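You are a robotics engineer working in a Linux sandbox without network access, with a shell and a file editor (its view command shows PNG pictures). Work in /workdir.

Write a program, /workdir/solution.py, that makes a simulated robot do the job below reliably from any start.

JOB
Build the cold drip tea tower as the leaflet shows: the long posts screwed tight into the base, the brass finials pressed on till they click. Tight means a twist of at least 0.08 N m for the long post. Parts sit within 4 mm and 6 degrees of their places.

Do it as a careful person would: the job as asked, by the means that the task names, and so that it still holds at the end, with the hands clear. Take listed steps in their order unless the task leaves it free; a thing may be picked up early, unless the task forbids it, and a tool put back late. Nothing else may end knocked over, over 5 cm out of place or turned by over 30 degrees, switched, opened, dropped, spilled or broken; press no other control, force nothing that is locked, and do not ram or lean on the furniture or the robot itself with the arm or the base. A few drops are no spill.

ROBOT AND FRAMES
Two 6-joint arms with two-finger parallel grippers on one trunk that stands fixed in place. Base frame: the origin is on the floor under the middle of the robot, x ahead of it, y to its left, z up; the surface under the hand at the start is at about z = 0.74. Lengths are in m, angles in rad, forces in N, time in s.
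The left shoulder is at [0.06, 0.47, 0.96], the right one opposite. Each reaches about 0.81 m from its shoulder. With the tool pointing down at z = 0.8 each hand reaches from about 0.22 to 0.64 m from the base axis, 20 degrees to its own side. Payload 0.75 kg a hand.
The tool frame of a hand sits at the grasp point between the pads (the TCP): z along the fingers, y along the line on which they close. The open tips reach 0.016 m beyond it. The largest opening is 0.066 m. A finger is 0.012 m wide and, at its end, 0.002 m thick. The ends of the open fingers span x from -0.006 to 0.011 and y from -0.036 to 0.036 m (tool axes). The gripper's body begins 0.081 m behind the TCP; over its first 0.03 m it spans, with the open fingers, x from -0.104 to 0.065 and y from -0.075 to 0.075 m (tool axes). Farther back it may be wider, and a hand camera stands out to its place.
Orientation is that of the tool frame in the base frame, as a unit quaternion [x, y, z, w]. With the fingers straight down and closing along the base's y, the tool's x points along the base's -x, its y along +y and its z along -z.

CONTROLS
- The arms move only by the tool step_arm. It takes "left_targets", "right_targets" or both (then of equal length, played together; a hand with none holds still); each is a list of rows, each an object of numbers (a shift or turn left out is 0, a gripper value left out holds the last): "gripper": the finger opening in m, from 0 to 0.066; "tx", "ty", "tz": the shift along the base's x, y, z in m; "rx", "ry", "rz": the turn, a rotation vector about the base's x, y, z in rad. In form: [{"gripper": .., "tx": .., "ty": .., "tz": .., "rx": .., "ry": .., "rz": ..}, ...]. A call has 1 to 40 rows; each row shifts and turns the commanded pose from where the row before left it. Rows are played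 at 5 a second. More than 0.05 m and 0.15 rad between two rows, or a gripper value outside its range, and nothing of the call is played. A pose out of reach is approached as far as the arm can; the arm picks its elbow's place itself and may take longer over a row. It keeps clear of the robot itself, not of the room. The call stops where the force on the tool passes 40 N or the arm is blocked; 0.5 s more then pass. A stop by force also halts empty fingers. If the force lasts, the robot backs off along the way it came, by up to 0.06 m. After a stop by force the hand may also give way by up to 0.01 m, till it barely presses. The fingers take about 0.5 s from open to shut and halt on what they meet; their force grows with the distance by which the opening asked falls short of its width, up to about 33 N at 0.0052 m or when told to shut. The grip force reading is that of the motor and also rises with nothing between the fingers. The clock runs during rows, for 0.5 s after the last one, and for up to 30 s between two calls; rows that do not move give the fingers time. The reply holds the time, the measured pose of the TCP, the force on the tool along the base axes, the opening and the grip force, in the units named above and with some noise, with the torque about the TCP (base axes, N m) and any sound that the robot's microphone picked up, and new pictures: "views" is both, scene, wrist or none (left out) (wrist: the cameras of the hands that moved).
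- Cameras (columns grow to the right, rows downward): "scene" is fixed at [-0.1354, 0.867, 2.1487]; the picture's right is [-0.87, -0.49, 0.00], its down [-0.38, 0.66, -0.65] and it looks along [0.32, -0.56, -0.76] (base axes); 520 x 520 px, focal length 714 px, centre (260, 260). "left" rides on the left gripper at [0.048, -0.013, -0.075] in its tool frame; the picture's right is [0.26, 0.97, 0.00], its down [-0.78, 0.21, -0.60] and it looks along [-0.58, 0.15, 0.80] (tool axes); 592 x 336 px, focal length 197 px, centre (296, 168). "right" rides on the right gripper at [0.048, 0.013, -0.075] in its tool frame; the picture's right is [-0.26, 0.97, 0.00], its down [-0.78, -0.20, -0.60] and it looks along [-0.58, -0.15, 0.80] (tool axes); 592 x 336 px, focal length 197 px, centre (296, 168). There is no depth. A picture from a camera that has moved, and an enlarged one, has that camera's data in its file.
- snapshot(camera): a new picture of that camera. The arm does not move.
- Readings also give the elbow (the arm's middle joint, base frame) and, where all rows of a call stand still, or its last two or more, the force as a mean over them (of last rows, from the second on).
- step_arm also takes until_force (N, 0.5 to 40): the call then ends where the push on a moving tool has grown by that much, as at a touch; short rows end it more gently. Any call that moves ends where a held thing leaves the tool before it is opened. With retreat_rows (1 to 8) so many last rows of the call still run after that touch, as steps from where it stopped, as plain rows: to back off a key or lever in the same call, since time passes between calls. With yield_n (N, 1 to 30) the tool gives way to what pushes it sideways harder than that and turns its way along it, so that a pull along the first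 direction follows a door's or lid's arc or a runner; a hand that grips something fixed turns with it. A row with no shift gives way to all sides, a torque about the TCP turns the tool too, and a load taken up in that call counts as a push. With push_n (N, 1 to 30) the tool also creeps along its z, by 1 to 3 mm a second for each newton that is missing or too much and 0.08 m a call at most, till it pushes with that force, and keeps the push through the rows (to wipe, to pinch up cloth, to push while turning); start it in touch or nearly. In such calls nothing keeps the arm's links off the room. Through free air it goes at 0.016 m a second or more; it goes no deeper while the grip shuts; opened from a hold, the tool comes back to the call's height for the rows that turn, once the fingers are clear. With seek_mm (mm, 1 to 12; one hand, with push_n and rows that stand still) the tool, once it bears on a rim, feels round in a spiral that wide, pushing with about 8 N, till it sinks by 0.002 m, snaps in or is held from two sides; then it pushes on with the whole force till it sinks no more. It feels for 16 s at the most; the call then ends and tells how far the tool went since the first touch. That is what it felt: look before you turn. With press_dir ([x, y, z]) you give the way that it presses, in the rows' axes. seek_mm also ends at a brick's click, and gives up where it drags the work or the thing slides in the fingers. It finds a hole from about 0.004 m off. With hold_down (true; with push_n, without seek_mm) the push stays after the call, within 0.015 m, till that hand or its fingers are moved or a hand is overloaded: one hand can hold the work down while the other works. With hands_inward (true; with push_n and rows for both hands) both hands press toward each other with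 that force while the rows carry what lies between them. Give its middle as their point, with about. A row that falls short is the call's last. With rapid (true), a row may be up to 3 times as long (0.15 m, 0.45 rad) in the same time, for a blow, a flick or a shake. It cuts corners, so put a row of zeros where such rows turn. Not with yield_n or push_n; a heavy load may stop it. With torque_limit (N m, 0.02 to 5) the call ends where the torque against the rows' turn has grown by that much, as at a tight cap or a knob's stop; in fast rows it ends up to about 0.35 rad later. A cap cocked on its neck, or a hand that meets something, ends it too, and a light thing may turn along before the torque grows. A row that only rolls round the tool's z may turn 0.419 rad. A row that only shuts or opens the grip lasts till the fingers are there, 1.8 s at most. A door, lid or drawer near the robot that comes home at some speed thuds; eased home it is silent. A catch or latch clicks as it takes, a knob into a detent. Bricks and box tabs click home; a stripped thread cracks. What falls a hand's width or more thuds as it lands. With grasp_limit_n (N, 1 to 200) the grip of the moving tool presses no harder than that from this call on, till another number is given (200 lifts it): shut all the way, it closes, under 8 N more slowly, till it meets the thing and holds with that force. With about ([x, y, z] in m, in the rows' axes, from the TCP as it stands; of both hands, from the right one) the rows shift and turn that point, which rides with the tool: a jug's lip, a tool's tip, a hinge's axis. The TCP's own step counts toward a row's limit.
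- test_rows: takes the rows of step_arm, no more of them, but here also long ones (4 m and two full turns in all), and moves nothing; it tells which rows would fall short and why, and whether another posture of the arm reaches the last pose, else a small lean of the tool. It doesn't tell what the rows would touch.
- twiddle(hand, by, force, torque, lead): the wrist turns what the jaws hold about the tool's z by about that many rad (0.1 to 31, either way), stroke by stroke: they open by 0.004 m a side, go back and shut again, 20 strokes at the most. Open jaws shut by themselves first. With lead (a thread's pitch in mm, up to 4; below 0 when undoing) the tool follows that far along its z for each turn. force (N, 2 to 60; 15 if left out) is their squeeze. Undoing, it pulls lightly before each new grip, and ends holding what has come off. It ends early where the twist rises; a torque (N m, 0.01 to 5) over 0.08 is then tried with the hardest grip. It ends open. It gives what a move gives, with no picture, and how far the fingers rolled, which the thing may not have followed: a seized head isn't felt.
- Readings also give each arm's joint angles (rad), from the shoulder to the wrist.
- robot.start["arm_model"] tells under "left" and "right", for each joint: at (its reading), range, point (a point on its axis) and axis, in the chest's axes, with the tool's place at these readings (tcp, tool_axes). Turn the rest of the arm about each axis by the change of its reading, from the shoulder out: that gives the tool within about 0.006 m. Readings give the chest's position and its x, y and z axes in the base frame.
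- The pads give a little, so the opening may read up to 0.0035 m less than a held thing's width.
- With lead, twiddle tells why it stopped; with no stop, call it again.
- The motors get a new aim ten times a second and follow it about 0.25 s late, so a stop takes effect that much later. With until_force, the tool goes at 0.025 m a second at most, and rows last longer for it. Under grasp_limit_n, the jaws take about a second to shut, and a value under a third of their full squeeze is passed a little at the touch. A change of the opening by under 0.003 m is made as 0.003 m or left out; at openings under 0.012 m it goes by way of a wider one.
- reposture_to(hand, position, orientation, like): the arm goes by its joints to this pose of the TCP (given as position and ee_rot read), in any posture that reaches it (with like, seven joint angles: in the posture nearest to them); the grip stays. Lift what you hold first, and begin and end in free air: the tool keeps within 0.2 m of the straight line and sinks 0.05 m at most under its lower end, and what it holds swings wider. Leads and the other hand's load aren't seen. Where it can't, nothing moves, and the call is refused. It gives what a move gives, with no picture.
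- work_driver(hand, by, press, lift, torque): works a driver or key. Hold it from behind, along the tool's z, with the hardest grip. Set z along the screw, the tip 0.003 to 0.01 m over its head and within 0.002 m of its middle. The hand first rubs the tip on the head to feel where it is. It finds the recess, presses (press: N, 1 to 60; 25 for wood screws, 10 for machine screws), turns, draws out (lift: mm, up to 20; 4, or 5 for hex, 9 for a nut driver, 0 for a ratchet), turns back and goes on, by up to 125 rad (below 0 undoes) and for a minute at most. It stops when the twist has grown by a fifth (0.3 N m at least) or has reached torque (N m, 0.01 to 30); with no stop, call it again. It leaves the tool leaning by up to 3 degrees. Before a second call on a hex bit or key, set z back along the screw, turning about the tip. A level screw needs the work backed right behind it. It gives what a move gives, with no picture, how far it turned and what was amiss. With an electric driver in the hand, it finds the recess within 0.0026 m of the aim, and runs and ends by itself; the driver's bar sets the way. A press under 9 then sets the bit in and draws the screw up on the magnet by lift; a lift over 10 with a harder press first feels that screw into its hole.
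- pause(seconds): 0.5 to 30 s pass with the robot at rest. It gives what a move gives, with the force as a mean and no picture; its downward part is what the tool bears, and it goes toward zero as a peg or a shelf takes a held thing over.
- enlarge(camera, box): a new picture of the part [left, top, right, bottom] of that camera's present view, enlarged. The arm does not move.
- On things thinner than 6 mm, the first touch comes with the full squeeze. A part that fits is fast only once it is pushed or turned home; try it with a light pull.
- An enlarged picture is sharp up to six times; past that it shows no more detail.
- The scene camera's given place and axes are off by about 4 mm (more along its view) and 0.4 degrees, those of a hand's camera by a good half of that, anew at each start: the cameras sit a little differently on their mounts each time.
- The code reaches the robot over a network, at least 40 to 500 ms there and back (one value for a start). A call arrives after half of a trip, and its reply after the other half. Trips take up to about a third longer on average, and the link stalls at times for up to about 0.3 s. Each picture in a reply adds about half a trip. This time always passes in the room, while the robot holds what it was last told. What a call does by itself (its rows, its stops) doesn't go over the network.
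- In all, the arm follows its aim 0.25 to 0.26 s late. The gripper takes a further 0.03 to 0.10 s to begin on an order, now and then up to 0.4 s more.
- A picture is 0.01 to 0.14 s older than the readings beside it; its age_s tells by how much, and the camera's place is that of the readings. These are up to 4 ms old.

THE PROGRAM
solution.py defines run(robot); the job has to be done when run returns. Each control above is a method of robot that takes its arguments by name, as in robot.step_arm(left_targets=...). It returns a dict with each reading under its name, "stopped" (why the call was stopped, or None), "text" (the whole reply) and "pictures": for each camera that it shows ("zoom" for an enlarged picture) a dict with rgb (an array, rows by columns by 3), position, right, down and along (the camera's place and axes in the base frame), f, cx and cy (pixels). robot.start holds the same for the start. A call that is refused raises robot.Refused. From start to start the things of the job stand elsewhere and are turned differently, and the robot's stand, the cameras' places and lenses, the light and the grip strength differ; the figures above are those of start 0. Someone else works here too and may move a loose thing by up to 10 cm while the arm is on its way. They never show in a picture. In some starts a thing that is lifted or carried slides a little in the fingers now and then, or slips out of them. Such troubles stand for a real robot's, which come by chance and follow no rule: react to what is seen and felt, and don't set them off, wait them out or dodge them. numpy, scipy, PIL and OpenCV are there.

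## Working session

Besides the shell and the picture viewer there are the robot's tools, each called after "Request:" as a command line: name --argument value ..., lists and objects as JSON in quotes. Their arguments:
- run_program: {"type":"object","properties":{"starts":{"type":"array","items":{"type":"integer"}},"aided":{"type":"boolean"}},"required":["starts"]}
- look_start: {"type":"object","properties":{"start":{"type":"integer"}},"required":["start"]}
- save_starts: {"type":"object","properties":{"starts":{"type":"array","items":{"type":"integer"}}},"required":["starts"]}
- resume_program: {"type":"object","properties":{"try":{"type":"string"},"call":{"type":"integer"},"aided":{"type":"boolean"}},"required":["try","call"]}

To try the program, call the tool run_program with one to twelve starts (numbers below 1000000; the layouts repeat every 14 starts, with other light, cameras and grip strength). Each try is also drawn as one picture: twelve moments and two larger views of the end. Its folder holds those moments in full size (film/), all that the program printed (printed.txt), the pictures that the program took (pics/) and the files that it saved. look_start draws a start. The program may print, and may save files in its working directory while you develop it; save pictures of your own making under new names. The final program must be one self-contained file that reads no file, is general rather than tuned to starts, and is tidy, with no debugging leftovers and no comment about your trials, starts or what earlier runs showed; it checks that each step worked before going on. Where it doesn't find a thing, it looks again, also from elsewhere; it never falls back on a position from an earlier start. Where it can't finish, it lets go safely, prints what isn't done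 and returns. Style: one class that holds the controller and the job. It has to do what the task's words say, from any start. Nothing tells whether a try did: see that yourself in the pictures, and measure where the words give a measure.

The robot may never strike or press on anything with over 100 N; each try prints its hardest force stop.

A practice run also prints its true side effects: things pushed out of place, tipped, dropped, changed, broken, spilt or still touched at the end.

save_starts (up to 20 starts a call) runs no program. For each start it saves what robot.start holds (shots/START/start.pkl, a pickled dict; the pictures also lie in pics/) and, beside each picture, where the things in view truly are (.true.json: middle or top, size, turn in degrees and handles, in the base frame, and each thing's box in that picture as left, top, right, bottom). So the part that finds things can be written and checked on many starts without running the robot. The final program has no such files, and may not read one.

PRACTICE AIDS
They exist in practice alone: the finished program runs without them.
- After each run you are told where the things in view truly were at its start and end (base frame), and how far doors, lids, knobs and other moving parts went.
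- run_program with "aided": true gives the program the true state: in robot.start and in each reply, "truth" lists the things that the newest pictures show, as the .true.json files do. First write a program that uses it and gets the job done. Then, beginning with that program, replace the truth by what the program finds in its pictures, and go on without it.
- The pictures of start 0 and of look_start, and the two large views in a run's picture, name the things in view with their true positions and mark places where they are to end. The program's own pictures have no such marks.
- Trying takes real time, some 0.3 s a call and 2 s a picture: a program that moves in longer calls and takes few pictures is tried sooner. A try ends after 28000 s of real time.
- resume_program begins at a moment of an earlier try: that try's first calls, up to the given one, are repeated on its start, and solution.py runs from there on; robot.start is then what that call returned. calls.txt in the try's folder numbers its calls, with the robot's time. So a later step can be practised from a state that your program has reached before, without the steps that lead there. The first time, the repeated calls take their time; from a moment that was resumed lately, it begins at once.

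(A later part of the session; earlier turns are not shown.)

```bash
cd /workdir; sed -n 1,520p solution.py
```

```text
"""Builds the cold drip tea tower with two soft arms, guided by model-based vision.

The parts are bodies of revolution of known size. Their outlines are fitted to the
pictures, which gives the places of the parts and calibrates the cameras and the arms.
Lengths are in m, angles in rad and forces in N; the drawings of the parts are in mm.
"""
from contextlib import suppress
from types import SimpleNamespace as Record

import cv2
import numpy as np
from scipy.optimize import linear_sum_assignment
from scipy.spatial.distance import cdist
from scipy.spatial.transform import Rotation

MM = 1e-3
UP = np.array([0.0, 0.0, 1.0])
HANDS = ("left", "right")
# The six moving joints among the seven that are read.
JOINTS = [0, 1, 3, 4, 5, 6]
OPEN = 0.066
# The front and the top of the robot's platform.
PLATFORM = (.20, .845)
# Places in the tool frame.
FINGERTIP = np.array([.011, 0, .016])
LENS = np.array([.048, 0, -.075])
# How far the hand comes in along its fingers, and how high it lifts a part clear.
APPROACH = .05
LIFT = .045
# The planning cost of setting a part down to grip it anew.
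STOPOVER = 3
# A part is square to its seat within this angle.
SQUARE = .02
# How far a held part may be off in the hand, along and about the tool's axes.
IN_HAND = (.0015, .0005, .0015, .012, .03, .012)
# The directions from which a grasp is considered.
AZIMUTHS = np.arange(36) * np.pi / 18
TILTS = np.r_[0:1:.08, 1.05:2.5:.12]
# Postures of the left arm that keep it off the work and out of the scene camera's way.
PARKED = np.array([.2, -.75, 2.0, 0, 1.5, 0])
ASIDE = np.array([1.5, -.75, 2.0, 0, 1.5, 0])
# Stations of the calibration tour: reach, height and turn of the arm off the base, and the hand's tilt, swing and roll.
TOUR = [(.53, 1.03, 0, .7, 0, 2.3), (.42, 1.03, .1, .15, 0, 0), (.53, 1.03, .25, .7, .2, -2.3), (.5, 1.0, -.1, .5, .6, .8),
        (.5, 1.0, -.1, .5, -.6, -.8), (.45, 1.0, 0, .45, 0, 0), (.5, 1.05, .55, .7, 0, 2.3), (.33, 1.05, .55, .15, 0, 0)]
# For each joint: its lever on the hand, its usual sag under the arm's weight and its stiffness in N m a rad.
REACHES = np.array([.6, .6, .45, .15, .22, .1])
SAG = np.array([0, .022, .010, 0, .004, 0])
STIFFNESS = np.array([43, 265, 227, 10.4, 37, 10.4])
# An arm's errors: joint zeros (6), place of the shoulder (3), camera mount (6), give of three joints under load.
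ARM_DOUBT = np.diag([.02, .02, .02, .04, .04, .05, *[.008] * 3, *[.0025] * 3, *[.005] * 3, .002, .003, .006])


# ---------------------------------------------------------------- geometry

def unit(v):
    return v / np.maximum(np.linalg.norm(v, axis=-1, keepdims=True), 1e-12)


def norm(v):
    return np.linalg.norm(v, axis=-1)


def in_batches(function, items, size=400):
    return np.concatenate([function(items[k:k + size]) for k in range(0, max(len(items), 1), size)], -1)


def wrap(angle):
    return (angle + np.pi) % (2 * np.pi) - np.pi


def turn(vector):
    return Rotation.from_rotvec(vector).as_matrix()


def turn_of(matrix):
    return Rotation.from_matrix(matrix).as_rotvec()


def about(axis, angle):
    """Rotation matrices about the x (0), y (1) or z (2) axis."""
    angle = np.asarray(angle, float)
    i, j = (axis + 1) % 3, (axis + 2) % 3
    m = np.zeros(angle.shape + (3, 3))
    m[..., axis, axis] = 1
    m[..., i, i] = m[..., j, j] = np.cos(angle)
    m[..., j, i] = np.sin(angle)
    m[..., i, j] = -np.sin(angle)
    return m


def heading(angle):
    return about(2, angle)[..., 0]


def pose(position, rotation=np.eye(3)):
    position = np.asarray(position, float)
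    m = np.zeros(np.broadcast_shapes(position.shape[:-1], rotation.shape[:-2]) + (4, 4))
    m[..., :3, :3], m[..., :3, 3], m[..., 3, 3] = rotation, position, 1
    return m


def place(frame):
    return frame[..., :3, 3]


def apply(frame, points):
    return points @ np.swapaxes(frame[..., :3, :3], -1, -2) + frame[..., None, :3, 3]


def shifted(frame, shift):
    return pose(place(frame) + shift, frame[..., :3, :3])


def nudged(frame, twist):
    """The frame shifted and turned about its own origin, along the base's axes."""
    return pose(place(frame) + twist[:3], turn(twist[3:]) @ frame[:3, :3])


def twist_between(start, goal):
    return np.r_[place(goal) - place(start), turn_of(goal[:3, :3] @ start[:3, :3].T)]


def between(start, goal, fractions):
    twist = np.outer(fractions, twist_between(start, goal))
    return pose(place(start) + twist[:, :3], turn(twist[:, 3:]) @ start[:3, :3])


def lean(frame):
    return np.arccos(np.clip(frame[2, 2], -1, 1))


def yaw(frame):
    return np.arctan2(frame[1, 0], frame[0, 0])


def tool_axes(azimuth, tilt, roll=0.0):
    """Fingers leaning from straight down by tilt toward azimuth, rolled about themselves."""
    return about(2, azimuth) @ about(1, np.pi - np.asarray(tilt)) @ about(2, roll)


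def backed(frames, distance):
    return shifted(frames, -distance * frames[..., :3, 2])


def motion(things, frame, *sigmas):
    """A way in which things may be off: as one with the frame, by so much along and about its axes."""
    axes = frame[:3, :3]
    return [(thing, np.block([[axes, np.cross(axes.T, place(thing.frame) - place(frame)).T], [0 * axes, axes]]) * sigmas)
            for thing in things]


def remember(things):
    return [(thing, dict(vars(thing))) for thing in things]


def recall(memory):
    for thing, state in memory:
        vars(thing).update(state)


def best_of(things, trial, options, enough=np.inf):
    """Tries the options on the things, each afresh, till one has enough merit. Keeps the best outcome and returns its merit."""
    start, outcomes = remember(things), []
    for option in options:
        recall(start)
        outcomes.append((trial(option), remember(things)))
        if outcomes[-1][0] > enough:
            break
    merit, memory = max(outcomes, key=lambda outcome: outcome[0])
    recall(memory)
    return merit


def wobble(thing, shift, angle):
    return motion([thing], thing.frame, *[shift] * 3, *[angle] * 3)


def slide(things, frame, shift, angle, rise=.0001, tilt=.001):
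    """The motion of things that rest on the table."""
    return motion(things, pose(place(frame)), shift, shift, rise, tilt, tilt, angle)


# ---------------------------------------------------------------- arm kinematics

def make_arm(name, model, chest):
    """Link sizes and limits from the robot's model, with both arms in one sign convention."""
    points, axes = np.array(model["point"]) + chest, np.array(model["axis"])
    tcp = np.array(model["tcp"]) + chest
    sign = np.ones(6)
    sign[[0, 3, 5]] = np.sign([axes[0, 2], axes[4] @ (points[5] - points[3]), axes[6] @ (tcp - points[5])])
    at = sign * np.array(model["at"])[JOINTS]
    return Record(
        name=name, sign=sign, shoulder=points[1], side=np.sign(points[1, 1]),
        upper=(points[3] - points[1]) @ about(2, at[0]) @ about(1, at[1]) * [1, 0, 1],
        fore=norm(points[5] - points[3]), hand=norm(tcp - points[5]),
        limits=np.sort(sign[:, None] * np.array(model["range"])[JOINTS]),
        errors=np.zeros(len(ARM_DOUBT)), doubt=ARM_DOUBT, bias=np.zeros(3),
        # A joint rests at its command plus its sag, short of that by the play in which friction holds it.
        sag=SAG.copy(), play=np.array([.006, .014, .009, .003, .003, .005]),
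        joints=at, command=at, opening=OPEN, width=OPEN, held=None, hold=None, grasp=None, lens=None, mishaps=[])


def forward(arm, q):
    """Tool frame, joint axes and a point on each axis at the joint angles q."""
    q = np.moveaxis(np.asarray(q), -1, 0)
    waist = about(2, q[0])
    elbow = arm.shoulder + waist @ about(1, q[1]) @ arm.upper
    fore = waist @ about(1, q[1] + q[2]) @ about(2, q[3])
    wrist = elbow + arm.fore * fore[..., 2]
    tool = fore @ about(1, q[4]) @ about(2, q[5])
    shoulder = np.broadcast_to(arm.shoulder, elbow.shape)
    axes = np.stack([waist[..., 2], waist[..., 1], waist[..., 1], fore[..., 2], fore[..., 1], tool[..., 2]], -2)
    points = np.stack([shoulder, shoulder, elbow, wrist, wrist, wrist], -2)
    return pose(wrist + arm.hand * tool[..., 2], tool), axes, points


def jacobian(arm, q, point=None):
    frame, axes, points = forward(arm, q)
    point = place(frame) if point is None else point
    return np.vstack([np.cross(axes, point - points).T, axes.T])


def gravity_load(arm, q):
    """Rough torques that the arm's weight puts on the shoulder, the elbow and the wrist."""
    frame, axes, points = forward(arm, q)
    elbow, wrist = points[..., 2, :], points[..., 3, :]
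    masses = [(8, .25 * arm.shoulder + .75 * elbow), (7, .4 * elbow + .6 * wrist), (7, .55 * wrist + .45 * place(frame))]
    return np.stack([sum(-w * np.cross(axes[..., j, :], c - points[..., j, :])[..., 2] for w, c in masses[k:])
                     for k, j in enumerate((1, 2, 4))], -1)


def misreading(arm, q):
    """By how much the true joint angles exceed their readings."""
    error = np.broadcast_to(arm.errors[:6], np.shape(q)).copy()
    error[..., [1, 2, 4]] += arm.errors[15:] * gravity_load(arm, q)
    return error


def true_frame(arm, q):
    return shifted(forward(arm, q + misreading(arm, q))[0], arm.errors[6:9])


def solve(arm, frames):
    """The joint angles for these tool frames, with the elbow up and the wrist bent down."""
    to_wrist = place(frames) - arm.hand * frames[..., :3, 2] - arm.shoulder
    reach, upper = norm(to_wrist), norm(arm.upper)
    crook = np.arctan2(arm.upper[0], arm.upper[2])
    bend = np.arccos(np.clip((reach ** 2 - upper ** 2 - arm.fore ** 2) / (2 * upper * arm.fore), -1, 1))
    waist = np.arctan2(to_wrist[..., 1], to_wrist[..., 0])
    lift = np.arccos(to_wrist[..., 2] / reach) - np.arctan2(arm.fore * np.sin(bend), upper + arm.fore * np.cos(bend))
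    m = np.swapaxes(about(2, waist) @ about(1, lift + bend), -1, -2) @ frames[..., :3, :3]
    return np.stack([waist, lift - crook, bend + crook, np.arctan2(m[..., 1, 2], m[..., 0, 2]),
                     np.arccos(np.clip(m[..., 2, 2], -1, 1)), np.arctan2(m[..., 2, 1], -m[..., 2, 0])], -1)


def inverse(arm, frames):
    """The joint readings that truly put the tool at these frames."""
    q = solve(arm, shifted(frames, -arm.errors[6:9]))
    return q - misreading(arm, q)


def margin(arm, q):
    """How far the joints keep from their limits, from full stretch and from the straight wrist."""
    low, high = arm.limits[:, 0] + .15, arm.limits[:, 1] - .15
    low[2:5], high[1:4] = (.5, -2.0, .17), (high[1] + .1, 2.4, 2.0)
    return np.minimum(q - low, high - q).min(-1)


def dread(arm, q):
    """A cost for postures like those in which the present step has failed."""
    return sum(2 * np.exp(-(norm(q - joints) / .6) ** 2) for joints in arm.mishaps)


def joints_read(arm, reply):
    """The joint readings, sharpened by the finer readings of the tool and the elbow."""
    q = arm.sign * np.array(reply[arm.name + "_joint angles"])[JOINTS]
    frame, _, points = forward(arm, q)
    read = pose(reply[arm.name + "_position"], Rotation.from_quat(reply[arm.name + "_ee_rot"]).as_matrix())
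    slopes = np.vstack([jacobian(arm, q), jacobian(arm, q, points[2])[:3] * [1, 1, 0, 0, 0, 0], np.eye(6)])
    gaps = np.r_[twist_between(frame, read), reply[arm.name + "_elbow"] - points[2], np.zeros(6)]
    weights = 1 / np.repeat([.00015, .0007, .00015, .0009], [3, 3, 3, 6])
    return q + np.linalg.lstsq(slopes * weights[:, None], gaps * weights, rcond=None)[0]


def camera_frame(arm, q):
    return true_frame(arm, q) @ nudged(arm.lens, arm.errors[9:15])


def camera_slopes(arm, q):
    """How the hand camera's frame moves with each of the arm's errors."""
    true_q = q + misreading(arm, q)
    tool = forward(arm, true_q)[0]
    joints = jacobian(arm, true_q, place(tool @ arm.lens))
    return np.hstack([joints, np.eye(6, 3), np.kron(np.eye(2), tool[:3, :3]),
                      joints[:, [1, 2, 4]] * gravity_load(arm, q)])


# ---------------------------------------------------------------- drawings of the parts

# Half the size of the kit's board, which is centred on the base, and its thickness.
BOARD = MM * np.array([185, 410, 10])
# Parts are sought in a field of that half size, on a grid that fine.
FIELD = BOARD[:2] + .07
GRID = .004
TABLE = .74
# How high racks hold a part over the board, and the tilt of a fallen part that does not lie flat on its side.
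RAISED = {"shelf": .012, "long post": .007}
FALLEN = {"globe": .83}
GLASSWARE = ("flask", "glass", "globe")
# The share of its outline that has to show for an opaque part, and for glassware, to count as found.
FOUND = (.6, .45)
KIT = {"base": 1, "shelf": 2, "short post": 3, "long post": 3, "glass": 1, "globe": 1, "flask": 1, "lid": 1, "finial": 3}
OUTLINE, FACE, FOOT, LIP = range(4)
# The lip of a glass looks dark only from this elevation on.
STEEP = .3
DARK, LIGHT = 1, -1
HOLES = 66 * MM * heading(np.arange(3) * 2 * np.pi / 3)


def rim(r, z, side=1, cap=1, mode=OUTLINE, shade=0, centre=(0, 0, 0)):
    """Samples of a circular edge between a wall (side 1 outer, -1 inner) and a flat face (cap 1 up, -1 down).

    It counts where it is an OUTLINE, wherever the flat FACE shows, as the FOOT of a wall, or as a LIP seen from above.
    shade tells if the material is DARK or LIGHT against what lies beyond the edge.
    """
    n = int(np.clip(2 * r, 14, 100))
    out = heading(np.arange(n) * 2 * np.pi / n)
    return np.c_[centre + MM * (r * out + z * UP), out, np.tile([side, cap, mode, shade], (n, 1))]


def wall(r0, z0, r1, z1, shade=0):
    """Samples of the outline of a cylinder or cone: radius, height, slope and shade."""
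    n = int(np.clip(np.hypot(r1 - r0, z1 - z0) / 2, 2, 50))
    t = (np.arange(n) + .5) / n
    return np.c_[MM * (r0 + t * (r1 - r0)), MM * (z0 + t * (z1 - z0)), np.tile([(r1 - r0) / (z1 - z0), shade], (n, 1))]


def filling(solids):
    """Balls (x, y, z, radius) that line the solids."""
    balls = []
    for outer, bottom, top, *_ in solids:
        size, waist = min(outer, 12, max((top - bottom) / 2, 8)), (bottom + top) / 2
        for z in np.linspace(min(bottom + size, waist), max(top - size, waist), int((top - bottom) / 18) + 1):
            for r in np.arange(outer - size, max(outer - 60, -1), -24):
                n = int(r / 3.5) + 1
                balls += [(*(r * out[:2]), z, size) for out in heading(np.arange(n) * 2 * np.pi / n)]
    return MM * np.array(balls)


def drawing(rims, walls, opaque, clear=()):
    """The opaque and the clear solids are tubes: outer radius, bottom, top and inner radius."""
    solids = [(*solid, 0)[:4] for solid in (*opaque, *clear)]
    return Record(rims=np.vstack(rims + [np.zeros((0, 10))]), walls=np.vstack(walls + [np.zeros((0, 4))]),
                  solids=MM * np.array(solids), opaque=len(opaque), balls=filling(solids),
                  height=MM * max(s[2] for s in solids), radius=MM * max(s[0] for s in solids))


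def post_drawing(foot, shoulder, top, rims=(), walls=(), solids=()):
    return drawing([rim(9.4, shoulder), rim(9.4, foot, cap=-1), rim(3.4, top), *rims],
                   [wall(9.4, foot + 2, 9.4, shoulder - 1), wall(4.9, shoulder + 2, 4.9, top - 4), *walls],
                   [(9.4, foot, shoulder), (4.9, shoulder, top - 3), (3.4, shoulder, top), *solids])


def dark_lip(outer, inner, z):
    return [rim(outer, z, mode=LIP, shade=DARK), rim(inner, z, side=-1, mode=LIP, shade=DARK)]


DRAWINGS = {
    "base": drawing([rim(82, 17.5, shade=DARK), rim(46, 22, mode=FACE, shade=LIGHT), rim(42, 22, side=-1, mode=FACE, shade=LIGHT)]
                    + [rim(4.35, 18, side=-1, mode=FACE, shade=LIGHT, centre=c) for c in HOLES],
                    [], [(82, 0, 18), (46, 18, 22, 42)]),
    "shelf": drawing([rim(82, 10, shade=DARK), rim(82, 0, cap=-1, shade=DARK), rim(28.2, 10, side=-1, shade=DARK)]
                     + [rim(5.5, 10, side=-1, mode=FACE, centre=c) for c in HOLES], [], [(82, 0, 10, 28.2)]),
    "long post": post_drawing(9, 134, 158, walls=[wall(3.9, 1.5, 3.9, 8)], solids=[(3.9, 0, 9)]),
    "short post": post_drawing(0, 85, 105, [rim(9.4, 15, mode=FOOT)]),
    "flask": drawing(dark_lip(24, 21.2, 90), [], [],
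                     [(40, 0, 30), (34, 30, 42), (28, 42, 54), (23, 54, 62), (21, 62, 78), (24, 78, 90)]),
    "globe": drawing(dark_lip(24, 21.2, 126) + [rim(34, 40, mode=FACE), rim(34, 36, cap=-1), rim(25.5, 26.5, cap=-1)],
                     [wall(2, 1, 4.5, 7)],
                     [(2.5, 0, 4), (5, 4, 27), (25.5, 27, 36), (33.5, 36, 44), (38, 44, 51), (43, 51, 58), (46, 58, 84),
                      (39, 84, 94), (29, 94, 104), (24, 104, 126, 21.2)]),
    "glass": drawing([rim(32.5, 34), rim(32.5, 30, cap=-1), rim(23.8, 44, shade=DARK), rim(24, 1.5, cap=-1, shade=DARK)]
                     + dark_lip(27, 24.5, 72), [wall(24, 3, 24, 43, shade=DARK)], [(24, 2, 44), (32.5, 30, 34, 27)], [(27, 0, 72)]),
    "lid": drawing([rim(26, 13, shade=DARK), rim(26, 8, cap=-1), rim(20.4, 0, cap=-1), rim(7.8, 31, mode=FACE)],
                   [wall(8.4, 14, 9.9, 27)], [(20.4, 0, 8), (26, 8, 13), (8.3, 13, 22), (9.4, 22, 29), (7.8, 29, 31)]),
    "finial": drawing([rim(10.5, 0, cap=-1), rim(6.7, 0, side=-1, cap=-1, mode=FACE), rim(10.5, 22.5)],
                      [wall(10.5, 1, 10.5, 12), wall(10.7, 13.8, 12, 17.3), wall(12, 17.7, 10.6, 22), wall(10, 22.9, 6, 25)],
                      [(10.5, 0, 22.5), (11.4, 16, 19.5), (7.5, 22, 24.4), (3, 24, 26)]),
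    "rack": drawing([], [], [(21, 0, 15)]),
    "rail": drawing([], [], [(8, 0, 110)]),
    "peg": drawing([], [], [(6, 0, 16)]),
    "cup": drawing([rim(37, 37), rim(29, 37, side=-1, mode=FACE), rim(37, 0, cap=-1)], [wall(37, 2, 37, 35)], [(37, 0, 37, 29)]),
}
# What bears a part of the kit and stays on the board when that is taken.
BEARERS = {"shelf": [("rail", pose(MM * np.array([-55, y, 6]), about(1, np.pi / 2))) for y in (-39, 39)],
           "short post": [("peg", pose(np.zeros(3)))]}


def new_part(kind, frame=None):
    return Record(kind=kind, drawing=DRAWINGS[kind], frame=frame, lost=frame is None, sought=False, seated=False, seen=0, match=0.0,
                  safe_at=np.zeros(3), bearers=BEARERS.get(kind, []))


def resting(size, spots, tilt=0.0, azimuth=0.0):
    """The frames of a part whose middle is over the spots as it rests there, tilted toward that azimuth."""
    axes = about(2, azimuth) @ about(1, tilt)
    radius, low, high = size.solids.T[:3]
    depth = np.max(radius * np.sin(tilt) - (np.array([low, high]) - size.height / 2) * np.cos(tilt))
    return pose(spots + depth * UP - size.height / 2 * axes[..., 2], axes)


def handling(grips, width, spare, squeeze, rise, offset=0, skew=0, lip=-np.inf):
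    """The ways to hold a part: tool frames in its frame, by way and azimuth, and how much each way is disliked.

    A grip is a height at which the part is that wide, how far toward the fingertips it is held there, and a dislike.
    The part comes in from rise above its seat. offset moves the grip off the axis; skew centres a tilted finger in a hole.
    Clear glass shows only to a camera that is above its lip.
    """
    ways = [(*grip, tilt, roll, side) for grip in grips for tilt in TILTS for roll in (0, np.pi) for side in {offset, -offset}]
    height, depth, dislike, tilt, roll, side = np.array(ways).T[:, :, None]
    axes = tool_axes(AZIMUTHS, tilt, roll)
    pad = np.stack([3.5 + skew * tilt * np.cos(roll), side, depth], -1)
    tools = pose(MM * (height[..., None] * UP - (axes @ pad[..., None])[..., 0]), axes)
    blind = np.clip((lip + 20 - apply(tools, LENS[None])[..., 0, 2] / MM) / 5, 0, 6)
    return Record(tools=tools, width=MM * width, opening=min(MM * (width + spare), OPEN), squeeze=squeeze, rise=MM * rise,
                  dislike=dislike + blind + 1.5 * (roll > 0) + 2 * np.maximum(tilt - .8, 0))


HANDLING = {
    "long post": handling([(68, 6, 0), (85, 6, .4), (105, 6, .9), (95, 11, 3)], 18.8, 16, 200, 35),
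    "short post": handling([(55, 6, 0), (70, 6, .4), (65, 11, 3)], 18.8, 16, 200, 40),
    "shelf": handling([(1, 8, 0), (5, 8, .6), (9, 8, 4)], 55, 12, 200, 50, offset=53.5, skew=8),
    "flask": handling([(76, 8, 0), (82, 8, .15), (88, 8, .3)], 44, 16, 20, 170, lip=90),
    "glass": handling([(55, 3, 0), (62, 3, .2)], 54, 12, 20, 60),
    "globe": handling([(117, 6, 0)], 48, 18, 25, 60, lip=126),
    "finial": handling([(16, 10, 0), (7, 10, .2)], 23, 14, 200, 35),
    "lid": handling([(25.5, 10, 0)], 19, 16, 15, 35),
}

# The leaflet's steps: the part, the height of its seat over the board, how deep it enters and if it goes on a post.
LEAFLET = [("long post", 14, 4, True), ("flask", 18, 4, False), ("shelf", 143, 24, False), ("glass", 123, 30, False),
           ("short post", 153, 14, True), ("shelf", 238, 20, False), ("finial", 248, 10, True),
           ("globe", 212, 10, False), ("lid", 330, 8, False)]
# A long post's thread. The running grip slips as the post comes down; the tightening grip passes well over 0.08 N m.
THREAD = Record(length=5 * MM, angle=8 * np.pi, caught=2.5, running_grip=12, tightening_grip=26)


# ---------------------------------------------------------------- pictures

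def picture_frame(picture):
    axes = np.array([picture["right"], picture["down"], picture["along"]]).T
    return pose(picture["position"], Rotation.from_matrix(axes).as_matrix())


def make_view(picture, camera):
    """A picture with its camera; several enlargements may share one camera."""
    rgb = np.asarray(picture["rgb"], np.float32)
    return Record(rgb=cv2.GaussianBlur(rgb, (0, 0), .7), camera=camera, f=picture["f"],
                  centre=np.array([picture["cx"], picture["cy"]]), size=np.array(rgb.shape[1::-1]),
                  hidden=np.zeros(rgb.shape[:2], np.uint8), slopes={})


def project(view, points):
    local = (points - place(view.camera.frame)) @ view.camera.frame[:3, :3]
    return view.centre + view.f * local[..., :2] / np.maximum(local[..., 2:], 1e-3), local[..., 2]


def pixels(image, uv):
    uv = np.clip(uv - .5, -5, 5000).astype(np.float32)
    return cv2.remap(image, uv[..., 0], uv[..., 1], cv2.INTER_LINEAR, borderMode=cv2.BORDER_REPLICATE)


def hide(view, points):
    """Marks the convex hull of the points as covered by the robot."""
    uv, depth = project(view, points)
    if (depth > .004).sum() > 2:
        hull = cv2.convexHull(np.clip(uv[depth > .004], -9000, 9000).astype(np.int32))
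        cv2.fillConvexPoly(view.hidden, hull, 1)


def in_sight(view, points):
    uv, depth = project(view, points)
    index = np.clip(uv, 0, view.size - 1).astype(int)
    inside = (depth > .015) & (uv > 3).all(-1) & (uv < view.size - 3).all(-1)
    return inside & (view.hidden[index[..., 1], index[..., 0]] == 0)


def behind(eye, points, part):
    """Which of the points does this part hide from the eye?"""
    back = np.linalg.inv(part.frame)
    start = apply(back, points)
    ray = apply(back, np.atleast_2d(eye)) - start
    rise = np.where(np.abs(ray[:, 2]) < 1e-9, 1e-9, ray[:, 2])
    nearest = -(start[:, :2] * ray[:, :2]).sum(1) / np.maximum((ray[:, :2] ** 2).sum(1), 1e-12)
    hit = np.zeros(len(points), bool)
    for outer, low, high, inner in part.drawing.solids[:part.drawing.opaque] + np.array([-.4, .4, -.4, .4]) * MM:
        t0, t1 = np.clip(np.sort([(low - start[:, 2]) / rise, (high - start[:, 2]) / rise], 0), 0, 1)
        radii = [norm(start[:, :2] + t[:, None] * ray[:, :2]) for t in (np.clip(nearest, t0, t1), t0, t1)]
        hit |= (t1 > t0) & (radii[0] < outer) & (np.maximum(radii[1], radii[2]) > inner)
    return hit


def hiders(view, part, others):
    """Those of the others that may come between the camera and the part."""
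    others = [other for other in others if other is not part and not other.lost and other.drawing.opaque]
    reach = [np.hypot(p.drawing.radius, p.drawing.height / 2) for p in (part, *others)]
    return [other for other, size in zip(others, reach[1:])
            if blocked(place(view.camera.frame), middle(part), middle(other)[None], size + reach[0])]


def outline(view, part, others=()):
    """The part's visible edge samples: place, normal in the picture (away from the material) and shade."""
    eye = apply(np.linalg.inv(part.frame), place(view.camera.frame)[None])[0]
    rims = part.drawing.rims
    points, out, (side, cap, mode, shade) = rims[:, :3], rims[:, 3:6], rims[:, 6:].T
    wall_shows, cap_shows = ((eye - points) * out).sum(1) * side > 0, (eye - points)[:, 2] * cap > 0
    elevation = unit(eye - points)[:, 2] * cap
    keep = np.choose(mode.astype(int), [wall_shows ^ cap_shows, elevation > .1, wall_shows & cap_shows, elevation > STEEP - .05])
    inward = np.where(cap_shows[:, None], -side[:, None] * out, -cap[:, None] * UP)
    inward[mode == FOOT] = cap[mode == FOOT, None] * UP
```

```bash
cd /workdir; sed -n 520,1000p solution.py
```

```text
    inward[mode == FOOT] = cap[mode == FOOT, None] * UP
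    rows = [np.c_[points, np.cross(UP, out), inward, shade][keep]]
    r, z, slope, shade = part.drawing.walls.T
    cosine = (r + slope * (eye[2] - z)) / max(norm(eye[:2]), 1e-6)
    for sign in (1, -1):
        out = heading(np.arctan2(eye[1], eye[0]) + sign * np.arccos(np.clip(cosine, -1, 1)))
        samples = np.c_[r[:, None] * out + z[:, None] * UP, slope[:, None] * out + UP, -out, shade]
        rows.append(samples[np.abs(cosine) < .98])
    rows = np.vstack(rows)
    points = apply(part.frame, rows[:, :3])
    keep = in_sight(view, points)
    for other in (part, *others):
        if keep.any():
            keep[keep] = ~behind(place(view.camera.frame), points[keep], other)
    rows, points = rows[keep], points[keep]
    uv = project(view, points)[0]
    along, inward = (project(view, points + 1e-4 * rows[:, k:k + 3] @ part.frame[:3, :3].T)[0] - uv for k in (3, 6))
    normal = unit(along[:, ::-1] * [1, -1])
    normal *= np.where((normal * inward).sum(1, keepdims=True) > 0, -1, 1)
    return Record(points=points, normal=normal, shade=rows[:, 9])


def edge_support(view, edges, points, blur):
    """For many trial placements of the edge samples: how many of them the picture bears out, and how many it has in sight."""
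    blur = round(max(blur, .5) * 2) / 2
    if blur not in view.slopes:
        smooth = cv2.GaussianBlur(view.rgb, (0, 0), blur)
        view.slopes = {blur: [(8 * cv2.Sobel(smooth, -1, *d)).astype(np.int16) for d in ((1, 0), (0, 1))]}
    uv = project(view, points)[0]
    gx, gy = (pixels(slope, uv) * np.float32(np.hypot(blur, 1) / 64) for slope in view.slopes[blur])
    nx, ny = edges.normal.T[:, :, None].astype(np.float32)
    across, along = gx * nx + gy * ny, gx * ny - gy * nx
    strength = norm(across) * (across.sum(-1) * edges.shade >= 0)
    aligned = np.clip(1 - 1.5 * norm(along) / (strength + 1e-3), 0, 1)
    visible = in_sight(view, points)
    return (np.clip((strength - 1.5) / 10, 0, 1) * aligned * visible).sum(1), visible.sum(1)


def find_edges(view, uv, edges, reach):
    """Distance in pixels from each sample to the likeliest edge along its normal, and whether there is one."""
    steps = np.arange(-np.ceil(reach.max()) - 1, np.ceil(reach.max()) + 1.1, .5)
    line = uv[:, None] + steps[None, :, None] * edges.normal[:, None]
    sideways = edges.normal[:, None, ::-1] * [1, -1]
    colour = sum(pixels(view.rgb, line + k * sideways) for k in (-1, 0, 1)) / 3
    change, steps = colour[:, 2:] - colour[:, :-2], steps[2:-2]
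    size = norm(change)
    before, at, after = size[:, :-2], size[:, 1:-1], size[:, 2:]
    peak = (at >= before) & (at > after) & (at > 4) & (change.sum(-1)[:, 1:-1] * edges.shade[:, None] >= 0)
    merit = peak * (np.abs(steps) <= reach[:, None]) * np.minimum(at, 40) * np.exp(-(steps / reach[:, None]) ** 2)
    best = np.arange(len(uv)), merit.argmax(1)
    bend = np.minimum(before[best] - 2 * at[best] + after[best], -1e-6)
    glare = .17 * np.sign(change.sum(-1)[:, 1:-1][best])
    return steps[best[1]] + .25 * np.clip((before[best] - after[best]) / bend, -2, 2) + glare, merit[best] > 0


def fit(views, parts, motions, others=(), slack=.003, gone=()):
    """Moves parts and cameras, in the given ways, so that the parts' outlines meet the pictures' edges.

    slack is how far off the outlines may be at first, and gone how far the first motions have gone already.
    Each part is told how many of its samples were in sight and which share of them was matched.
    Returns how far each motion went, in sigmas, and the covariance of that.
    """
    ends = np.cumsum([way[0][1].shape[1] for way in motions])
    free, amounts = {}, np.zeros(ends[-1])
    for way, end in zip(motions, ends):
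        for thing, twists in way:
            entry = free.setdefault(id(thing), Record(thing=thing, prior=thing.frame, twists=np.zeros((6, ends[-1]))))
            entry.twists[:, end - twists.shape[1]:end] = twists
    for scale in (1, .6, .35, .2, .1, 0, 0):
        samples = [np.zeros((0, 3 + len(amounts)))]
        for part in parts:
            part.seen = matched = 0
            for view in views:
                edges = outline(view, part, hiders(view, part, others or parts))
                if len(edges.points) < 3:
                    continue
                uv, depth = project(view, edges.points)
                noise = np.hypot(.3, .1 * MM * view.f / depth)
                reach = np.clip(scale * slack * view.f / depth, 1 + 3 * noise, 30)
                gap, found = find_edges(view, uv, edges, reach)
                part.seen += len(gap)
                matched += (found & (np.abs(gap) < 2.5 * noise)).sum()
                local = np.c_[edges.normal, -(edges.normal * (uv - view.centre)).sum(1) / view.f]
                push = (local * view.f / depth[:, None]) @ view.camera.frame[:3, :3].T
                slope = np.zeros((len(gap), len(amounts)))
                for thing, sign in ((part, 1), (view.camera, -1)):
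                    if id(thing) in free:
                        slope += sign * np.c_[push, np.cross(edges.points - place(thing.frame), push)] @ free[id(thing)].twists
                samples.append(np.c_[gap, noise, reach, slope][found])
            part.match = matched / max(part.seen, 1)
        samples = np.vstack(samples)
        (gap, noise, reach), slope = samples[:, :3].T, samples[:, 3:]
        step = np.zeros(len(amounts))
        for width in (1, .5, .3, .2):
            miss = (gap - slope @ step) / np.maximum(width * reach, noise)
            weighted = slope.T / (noise * (1 + miss ** 2)) ** 2
            knowledge = weighted @ slope + np.eye(len(amounts))
            step = np.linalg.solve(knowledge, weighted @ gap - amounts - np.pad(gone, (0, len(amounts) - len(gone))))
        amounts += step
        for entry in free.values():
            entry.thing.frame = nudged(entry.prior, entry.twists @ amounts)
    return amounts, np.linalg.inv(knowledge)


def support_at(views, part, frames, step, others, caution=8):
    """The share of the part's outline that the views bear out at each of these nearby frames, which lie step apart.

    So many unmatched samples are added as caution, so that a few lucky ones don't count for much.
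    """
    moves = frames @ np.linalg.inv(part.frame)
    tally = np.zeros((2, len(moves)))
    for view in views:
        edges = outline(view, part, hiders(view, part, others))
        if len(edges.points):
            if len(moves) > 50:
                edges = Record(**{name: values[::len(edges.points) // 70 + 1] for name, values in vars(edges).items()})
            blur = min(.4 * step * view.f / np.median(project(view, edges.points)[1]), 5)
            tally += in_batches(lambda some: edge_support(view, edges, apply(some, edges.points), blur), moves)
    return tally[0] / (tally[1] + caution)


def best_views(views, part, count):
    """The views that show the part largest."""
    points = np.array([place(part.frame), middle(part), top(part)])
    merits = [in_sight(view, points).mean() * view.f / max(project(view, points)[1][1], .05) for view in views]
    return [views[k] for k in np.argsort(merits)[::-1][:count] if merits[k] > 0]


def scan(views, part, frames, step, others):
    """The support at like frames spread over the table, taken patch by patch since the outline changes."""
    patches = np.unique(np.floor(place(frames)[:, :2] / .09), axis=0, return_inverse=True)[1].ravel()
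    support = np.zeros(len(frames))
    for patch in range(patches.max() + 1):
        inside = frames[patches == patch]
        part.frame = inside.mean(0)
        support[patches == patch] = support_at(best_views(views, part, 3), part, inside, step, others, caution=40)
    return support


def lattice(step, *halves):
    ticks = [np.arange(-round(half / step), round(half / step) + 1) * step for half in halves]
    return np.stack(np.meshgrid(*ticks, indexing="ij"), -1).reshape(-1, len(halves))


def swivel(views, parts, half, step):
    """Turns the views' camera to where the outlines of the parts find the most support."""
    camera = views[0].camera
    turns = turn(lattice(step, half, half, half))
    total = np.zeros(len(turns))
    for view in views:
        for part in parts:
            edges = outline(view, part, [p for p in parts if p is not part])
            if len(edges.points):
                rays, eye = edges.points - place(camera.frame), place(camera.frame)
                total += in_batches(lambda some: edge_support(view, edges, rays @ some + eye, .5 * step * view.f)[0], turns)
    camera.frame = pose(place(camera.frame), turns[total.argmax()] @ camera.frame[:3, :3])


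# ---------------------------------------------------------------- the robot's bulk

# Sections of a finger: z, its span along x, and that along y from the pad's face.
FINGER = np.array([(16, -1, 11, 0, 3), (0, -7, 14, 0, 9), (-20, -14, 17, 1, 16), (-45, -25, 28, 3, 24), (-62, -27, 28, 4, 25)])


def finger_corners(opening, sign):
    """Corners of the convex hull of one finger, with some room round it, in the tool frame."""
    return MM * np.array([(x, sign * (opening / 2 / MM + y), z + 2) for z, x0, x1, y0, y1 in FINGER
                          for x in (x0 - 2, x1 + 1) for y in (y0 - 1, y1 + 1)])


def finger_edges():
    """Small balls along the edges of a finger."""
    balls = []
    for z, size in ((15, 1), (9, 1), (3, 2), (-5, 3), (-14, 4), (-25, 6), (-38, 9), (-55, 11)):
        x0, x1, y0, y1 = (np.interp(-z, -FINGER[:, 0], column) for column in FINGER.T[1:])
        across = (y0 + size, y1 - size) if size < 9 else ((y0 + y1) / 2,)
        balls += [(x, y, z, size) for x in (x0 + size, x1 - size) for y in across]
    return np.array(balls)


FINGER_EDGES = finger_edges()
FINGER_CORE = np.array([(5, 1.5, 14.5, 1.5), (3, 5, -3, 5), (2, 8, -17, 7), (0, 12, -35, 10), (0, 15, -55, 12), (-3, 15, -70, 18)])
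EDGE_BALLS = 2 * len(FINGER_EDGES)
FINGER_BALLS = EDGE_BALLS + 2 * len(FINGER_CORE)


def hand_balls(opening, side):
    """Balls (x, y, z, radius) in the tool frame that fill the hand; the fingers' edges and cores come first."""
    fingers = [(balls + [0, opening / 2 / MM, 0, 0]) * [1, sign, 1, 1] for balls in (FINGER_EDGES, FINGER_CORE) for sign in (1, -1)]
    balls = [(x, y, -95, 18) for x in (-12, 8) for y in (-62, -38, -13, 13, 38, 62)]
    balls += [(55, -13 * side, -85, 16), (32, -13 * side, -87, 10), (-45, 0, -110, 16)]
    balls += [(x, y, z, 20) for x, z in ((-75, -112), (-92, -100)) for y in (-8, 8)]
    balls += [(0, 0, -120, 32), (0, 0, -150, 36), (0, 0, -180, 38), (0, 0, -210, 38)]
    return MM * np.vstack(fingers + [balls])


def arm_balls(arm, q, opening):
    """Centres of the balls that fill the hand and the arm at the readings q, and their radii."""
    frame, _, points = forward(arm, q + misreading(arm, q))
    hand = hand_balls(opening, arm.side)
    t = np.linspace(0, .87, 7)[:, None]
    links = [(1 - t) * points[..., k, None, :] + t * points[..., k + 1, None, :] for k in (2, 1)]
    radii = np.r_[hand[:, 3], .055, .045, .035, .035, .04, .04, .04, .06, .045, .04, .04, .04, .04, .055]
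    return np.concatenate([apply(frame, hand[:, :3])] + links, -2) + arm.errors[6:9], radii


def gap_to(part, centres, radii):
    """Distance from each ball to the part's solids; for far balls it is only a lower bound."""
    size = part.drawing
    gaps = norm(centres - middle(part)) - np.hypot(size.radius, size.height / 2) - radii
    near = gaps < .04
    local = (centres[near] - place(part.frame)) @ part.frame[:3, :3]
    r, z = norm(local[:, :2]), local[:, 2]
    outer, low, high, inner = size.solids.T[:, :, None]
    dr, dz = np.maximum(r - outer, np.where(inner > 0, inner - r, -1)), np.maximum(low - z, z - high)
    apart = np.hypot(np.maximum(dr, 0), np.maximum(dz, 0)) + np.minimum(np.maximum(dr, dz), 0)
    gaps[near] = apart.min(0) - np.broadcast_to(radii, near.shape)[near]
    return gaps


def middle(part):
    return place(part.frame) + part.frame[:3, 2] * part.drawing.height / 2


def top(part):
    return place(part.frame) + part.frame[:3, 2] * part.drawing.height


def footprint(part):
    return np.hypot(part.drawing.radius, np.sin(lean(part.frame)) * part.drawing.height / 2)


def undersides(part):
    """The lowest point of each edge of the part's solids."""
    radius, low, high = part.drawing.solids.T[:3]
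    down = -unit(part.frame[2, :3] * [1, 1, 0])
    return apply(part.frame, np.vstack([np.outer(radius, down) + np.outer(z, UP) for z in (low, high)]))


def landmark(part):
    """The point round which the part's drawn edges lie."""
    return place(part.frame) + part.frame[:3, 2] * part.drawing.rims[:, 2].mean()


def trust(part):
    """How well the last fit bore the part out."""
    return part.match * part.seen / (part.seen + 20)


def askew(part, twist):
    """How much the twist turns the part in ways that matter."""
    return norm(twist[3:5]) + 2 * abs(twist[5]) * (part.kind == "shelf")


def overlap(part, other):
    balls = part.drawing.balls
    return gap_to(other, apply(part.frame, balls[:, :3]), balls[:, 3]).min() < -.008


def in_window(cameras, point, size):
    """Do hand cameras at these frames have the point in the free part of their picture, taken at that size?"""
    x, y, z = apply(np.linalg.inv(cameras), point[None])[:, 0].T
    return (np.abs(x) < .6 * size * z) & (np.abs(y + .3 * z) < .3 * size * z)


def blocked(eyes, points, centres, radii):
    """Does any ball lie across the line of sight from each eye to its point?"""
    ray, to_ball = (points - eyes)[..., None, :], centres - eyes[..., None, :]
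    t = np.clip((to_ball * ray).sum(-1) / (ray * ray).sum(-1), 0, 1)
    return (norm(to_ball - t[..., None] * ray) < radii).any(-1)


class Setback(Exception):
    """A step did not work out."""


class Impasse(Setback):
    """A step can't even be tried."""


# A fit that finds no solution ends in a ValueError.
TROUBLES = (Setback, ValueError)


class TowerBuilder:
    """Controls both arms and builds the tower."""

    def __init__(self, robot):
        self.robot = robot
        self.now = robot.start
        chest = np.array(self.now["chest position"])
        self.arms = [make_arm(name, self.now["arm_model"][name], chest) for name in HANDS]
        self.left, self.right = self.arms
        self.clicks = 0
        self.take_in(self.now)
        for arm in self.arms:
            arm.command = arm.joints
            arm.lens = np.linalg.inv(forward(arm, arm.joints)[0]) @ picture_frame(self.now["pictures"][arm.name])
        self.optics = {name: make_view(picture, None) for name, picture in self.now["pictures"].items()}
        self.scene = Record(name="scene", frame=picture_frame(self.now["pictures"]["scene"]), doubt=.005)
        self.parts = [new_part(kind) for kind, count in KIT.items() for _ in range(count)]
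        self.base, self.fixtures = self.parts[0], []
        self.base.seated = self.tower_shows = True
        self.board, self.leaflet = np.array([.47, 0, TABLE + BOARD[2]]), .225
        self.steps = [Record(kind=kind, height=height * MM, entry=entry * MM, offset=offset, part=None, turned=0, done=False)
                      for kind, height, entry, on_post in LEAFLET for offset in (HOLES if on_post else [np.zeros(3)])]
        self.chance = np.random.default_rng(0)

    # ------------------------------------------------------------ talking to the robot

    def call(self, control, **arguments):
        try:
            reply = getattr(self.robot, control)(**arguments)
        except self.robot.Refused as refusal:
            raise Setback(f"{control} was refused: {refusal}") from refusal
        self.clicks += any(sound in str(reply.get("heard")) for sound in ("snap", "click"))
        if "left_position" in reply:
            self.take_in(reply)
        return reply

    def take_in(self, reply):
        self.now = reply
        for arm in self.arms:
            arm.joints = joints_read(arm, reply)
            arm.width = reply[arm.name + "_width"]
            arm.force = np.array(reply[arm.name + "_contact_force"])
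            arm.frame = true_frame(arm, arm.joints)
            if arm.held:
                arm.held.frame = arm.frame @ arm.hold

    def other(self, arm):
        return self.right if arm is self.left else self.left

    # ------------------------------------------------------------ moving

    def send(self, arm, commands, opening=None, **options):
        """Plays joint commands, one a row; the opening is set in the first row."""
        frames = forward(arm, np.vstack([arm.command, commands]))[0]
        rows = []
        for start, goal in zip(frames, frames[1:]):
            twist = twist_between(start, goal)
            pieces = int(max(norm(twist[:3]) / .048, norm(twist[3:]) / .145)) + 1
            rows += [dict(zip(("tx", "ty", "tz", "rx", "ry", "rz"), (twist / pieces).tolist())) for _ in range(pieces)]
        if opening is not None:
            rows[0]["gripper"] = arm.opening = float(opening)
        arm.command = np.array(commands[-1])
        for k in range(0, len(rows), 40):
            reply = self.call("step_arm", **{arm.name + "_targets": rows[k:k + 40]}, **options)
            if reply["stopped"]:
                for each in self.arms:
                    each.command = each.joints
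                raise Setback(f"the {arm.name} arm was {reply['stopped']}")

    def follow(self, arm, path, wait=0, learn=True, **options):
        """Drives the joints along a path of readings, leading each by as much as its friction holds it back."""
        start = at = arm.joints
        command, way, commands = arm.command, np.zeros(6), []
        for q in path:
            moves = np.abs(q - at) > .001
            way, at = np.where(moves, np.sign(q - at), way), np.where(moves, q, at)
            command = np.where(way != 0, q - arm.sag + way * arm.play, command)
            commands.append(command)
        self.send(arm, [arm.command] * wait + commands + [command], **options)
        if learn:
            self.learn_sag(arm, way * (np.abs(arm.joints - start) > .003), .6)

    def learn_sag(self, arm, way, trust):
        """Updates the sag from where the joints have come to rest after sliding this way."""
        lag = arm.joints - arm.command
        arm.sag = np.where(way != 0, arm.sag + trust * (lag + way * arm.play - arm.sag), arm.sag)
        arm.sag = np.clip(arm.sag, lag - arm.play - .002, lag + arm.play + .002)

    def line(self, arm, start, goal, step=.02):
        """Joint readings, one a row, along the straight way between two frames."""
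        twist = twist_between(start, goal)
        rows = int(max(norm(twist[:3]) / step, norm(twist[3:]) / (5 * step))) + 1
        return inverse(arm, between(start, goal, np.arange(1, rows + 1) / rows))

    def glide(self, arm, goal, step=.01, **options):
        self.follow(arm, self.line(arm, arm.frame, goal, step), **options)

    def nudge(self, arm, point, shift, step=.004, learn=True, **options):
        """Shifts a point that rides with the tool. The command does not turn, so the arm moves at its finest."""
        start, aim = arm.joints, forward(arm, arm.command)[0]
        lag = start - arm.command
        low, high = np.minimum(arm.sag - arm.play, lag) - lag, np.maximum(arm.sag + arm.play, lag) - lag
        to_joints = np.linalg.inv(jacobian(arm, arm.command))[:, :3]
        to_point = jacobian(arm, start + misreading(arm, start), point - arm.errors[6:9])[:3]
        rows, most, move, moves = int(norm(shift) / step) + 1, norm(shift) + .04, np.zeros(3), []
        for k in range(1, rows + 1):
            for _ in range(80):
                slide = np.clip(0, to_joints @ move + low, to_joints @ move + high)
                move = np.clip(move + .5 * (shift * k / rows - to_point @ slide), -most, most)
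            moves.append(move)
        self.send(arm, solve(arm, shifted(aim, np.array(moves + [move]))), **options)
        if learn:
            went = arm.joints - start
            self.learn_sag(arm, np.sign(went) * (np.abs(went) > .002) * (went * slide > 0), .7)

    def settle(self, arm, goal, within, tries=2):
        """Nudges the tool till it is that near the goal."""
        for _ in range(tries):
            if norm(goal - place(arm.frame)) > within:
                self.nudge(arm, place(arm.frame), goal - place(arm.frame))

    def swing(self, arm, way, pace):
        """Moves the joints straight from waypoint to waypoint, starting and ending softly."""
        path = [arm.joints[None]]
        for q in way:
            start = path[-1][-1]
            rows = int(np.abs((q - start) * [1.5, 1.5, 1.5, 1, 1, .8]).max() / pace * 1.3) + 2
            t = np.arange(1, rows + 1)[:, None] / rows
            path.append(start + (t - .1 * np.sin(2 * np.pi * t)) * (q - start))
        self.follow(arm, np.vstack(path[1:]), learn=False)

    def resync(self, arm, goal):
        """Ends a move at these joints by an absolute command, if the robot takes it, since relative rows drift."""
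        q = goal - SAG
        frame = forward(arm, q)[0]
        with suppress(Setback):
            self.call("reposture_to", hand=arm.name, position=place(frame).tolist(),
                      orientation=Rotation.from_matrix(frame[:3, :3]).as_quat().tolist(),
                      like=np.insert(arm.sign * q, 2, 0).tolist())
            arm.command, arm.sag = q, SAG.copy()

    def grip(self, arm, opening, **options):
        self.send(arm, [arm.command], opening=opening, **options)

    # ------------------------------------------------------------ looking

    def camera_of(self, arm):
        return Record(name=arm.name, frame=camera_frame(arm, arm.joints), arm=arm, joints=arm.joints, doubt=.003)

    def shoot(self, camera, centre=None, half=None):
        """A new picture, enlarged round the ball of that centre and half size if one is given."""
        whole = self.optics[camera.name]
        whole.camera = camera
        if centre is None:
            picture = self.call("snapshot", camera=camera.name)["pictures"][camera.name]
        else:
            uv, depth = project(whole, centre)
            extent = whole.size * np.clip(half * whole.f / max(depth, .01) / whole.size[1], 1 / 12, .5)
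            uv = np.clip(uv, extent, whole.size - extent)
            picture = self.call("enlarge", camera=camera.name, box=np.r_[uv - extent, uv + extent].tolist())["pictures"]["zoom"]
        view = make_view(picture, camera)
        self.mask_robot(view, centre)
        return view

    def mask_robot(self, view, subject=None):
        """Marks where the arms cover the picture; what lies behind the subject covers nothing of it."""
        eye = place(view.camera.frame)
        corners = np.vstack([lattice(1, 1, 1, 1)[:13], lattice(1, 1, 1, 1)[14:]])
        for arm in self.arms:
            centres, radii = arm_balls(arm, arm.joints, arm.width)
            if arm.name == view.camera.name:
                for sign in (1, -1):
                    hide(view, apply(arm.frame, finger_corners(arm.width, sign)))
                continue
            for centre, radius in zip(centres, radii):
                if subject is None or norm(centre - eye) - radius < norm(subject - eye) + .02:
                    hide(view, centre + (radius + .002) * unit(corners))

    def carried(self, part):
        return any(part is arm.held for arm in self.arms)

    # ------------------------------------------------------------ keeping clear

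    def room_gaps(self, centres, radii, spare=()):
        """Distance from each ball to the table, leaflet, next workplace, platform and all things but those spared."""
        x, y, z = np.moveaxis(centres - self.board, -1, 0)
        off_board = (np.abs(x) > BOARD[0] + radii) | (np.abs(y) > BOARD[1] + radii)
        gaps = np.min([z + BOARD[2] * off_board + .002, self.leaflet + .25 * np.clip(z, 0, .5) - x,
                       np.max([.66 - np.abs(y), z - .17, .28 - centres[..., 0]], 0)], 0) - radii
        gaps = np.minimum(gaps, np.maximum(centres[..., 0] - PLATFORM[0], centres[..., 2] - PLATFORM[1]) - radii)
        for part in self.parts + self.fixtures:
            if part.frame is not None and not self.carried(part) and not any(part is other for other in spare):
                gaps = np.minimum(gaps, gap_to(part, centres, radii))
        return gaps

    def bulk(self, arm, q):
        """Balls that fill the arm and what it carries."""
```

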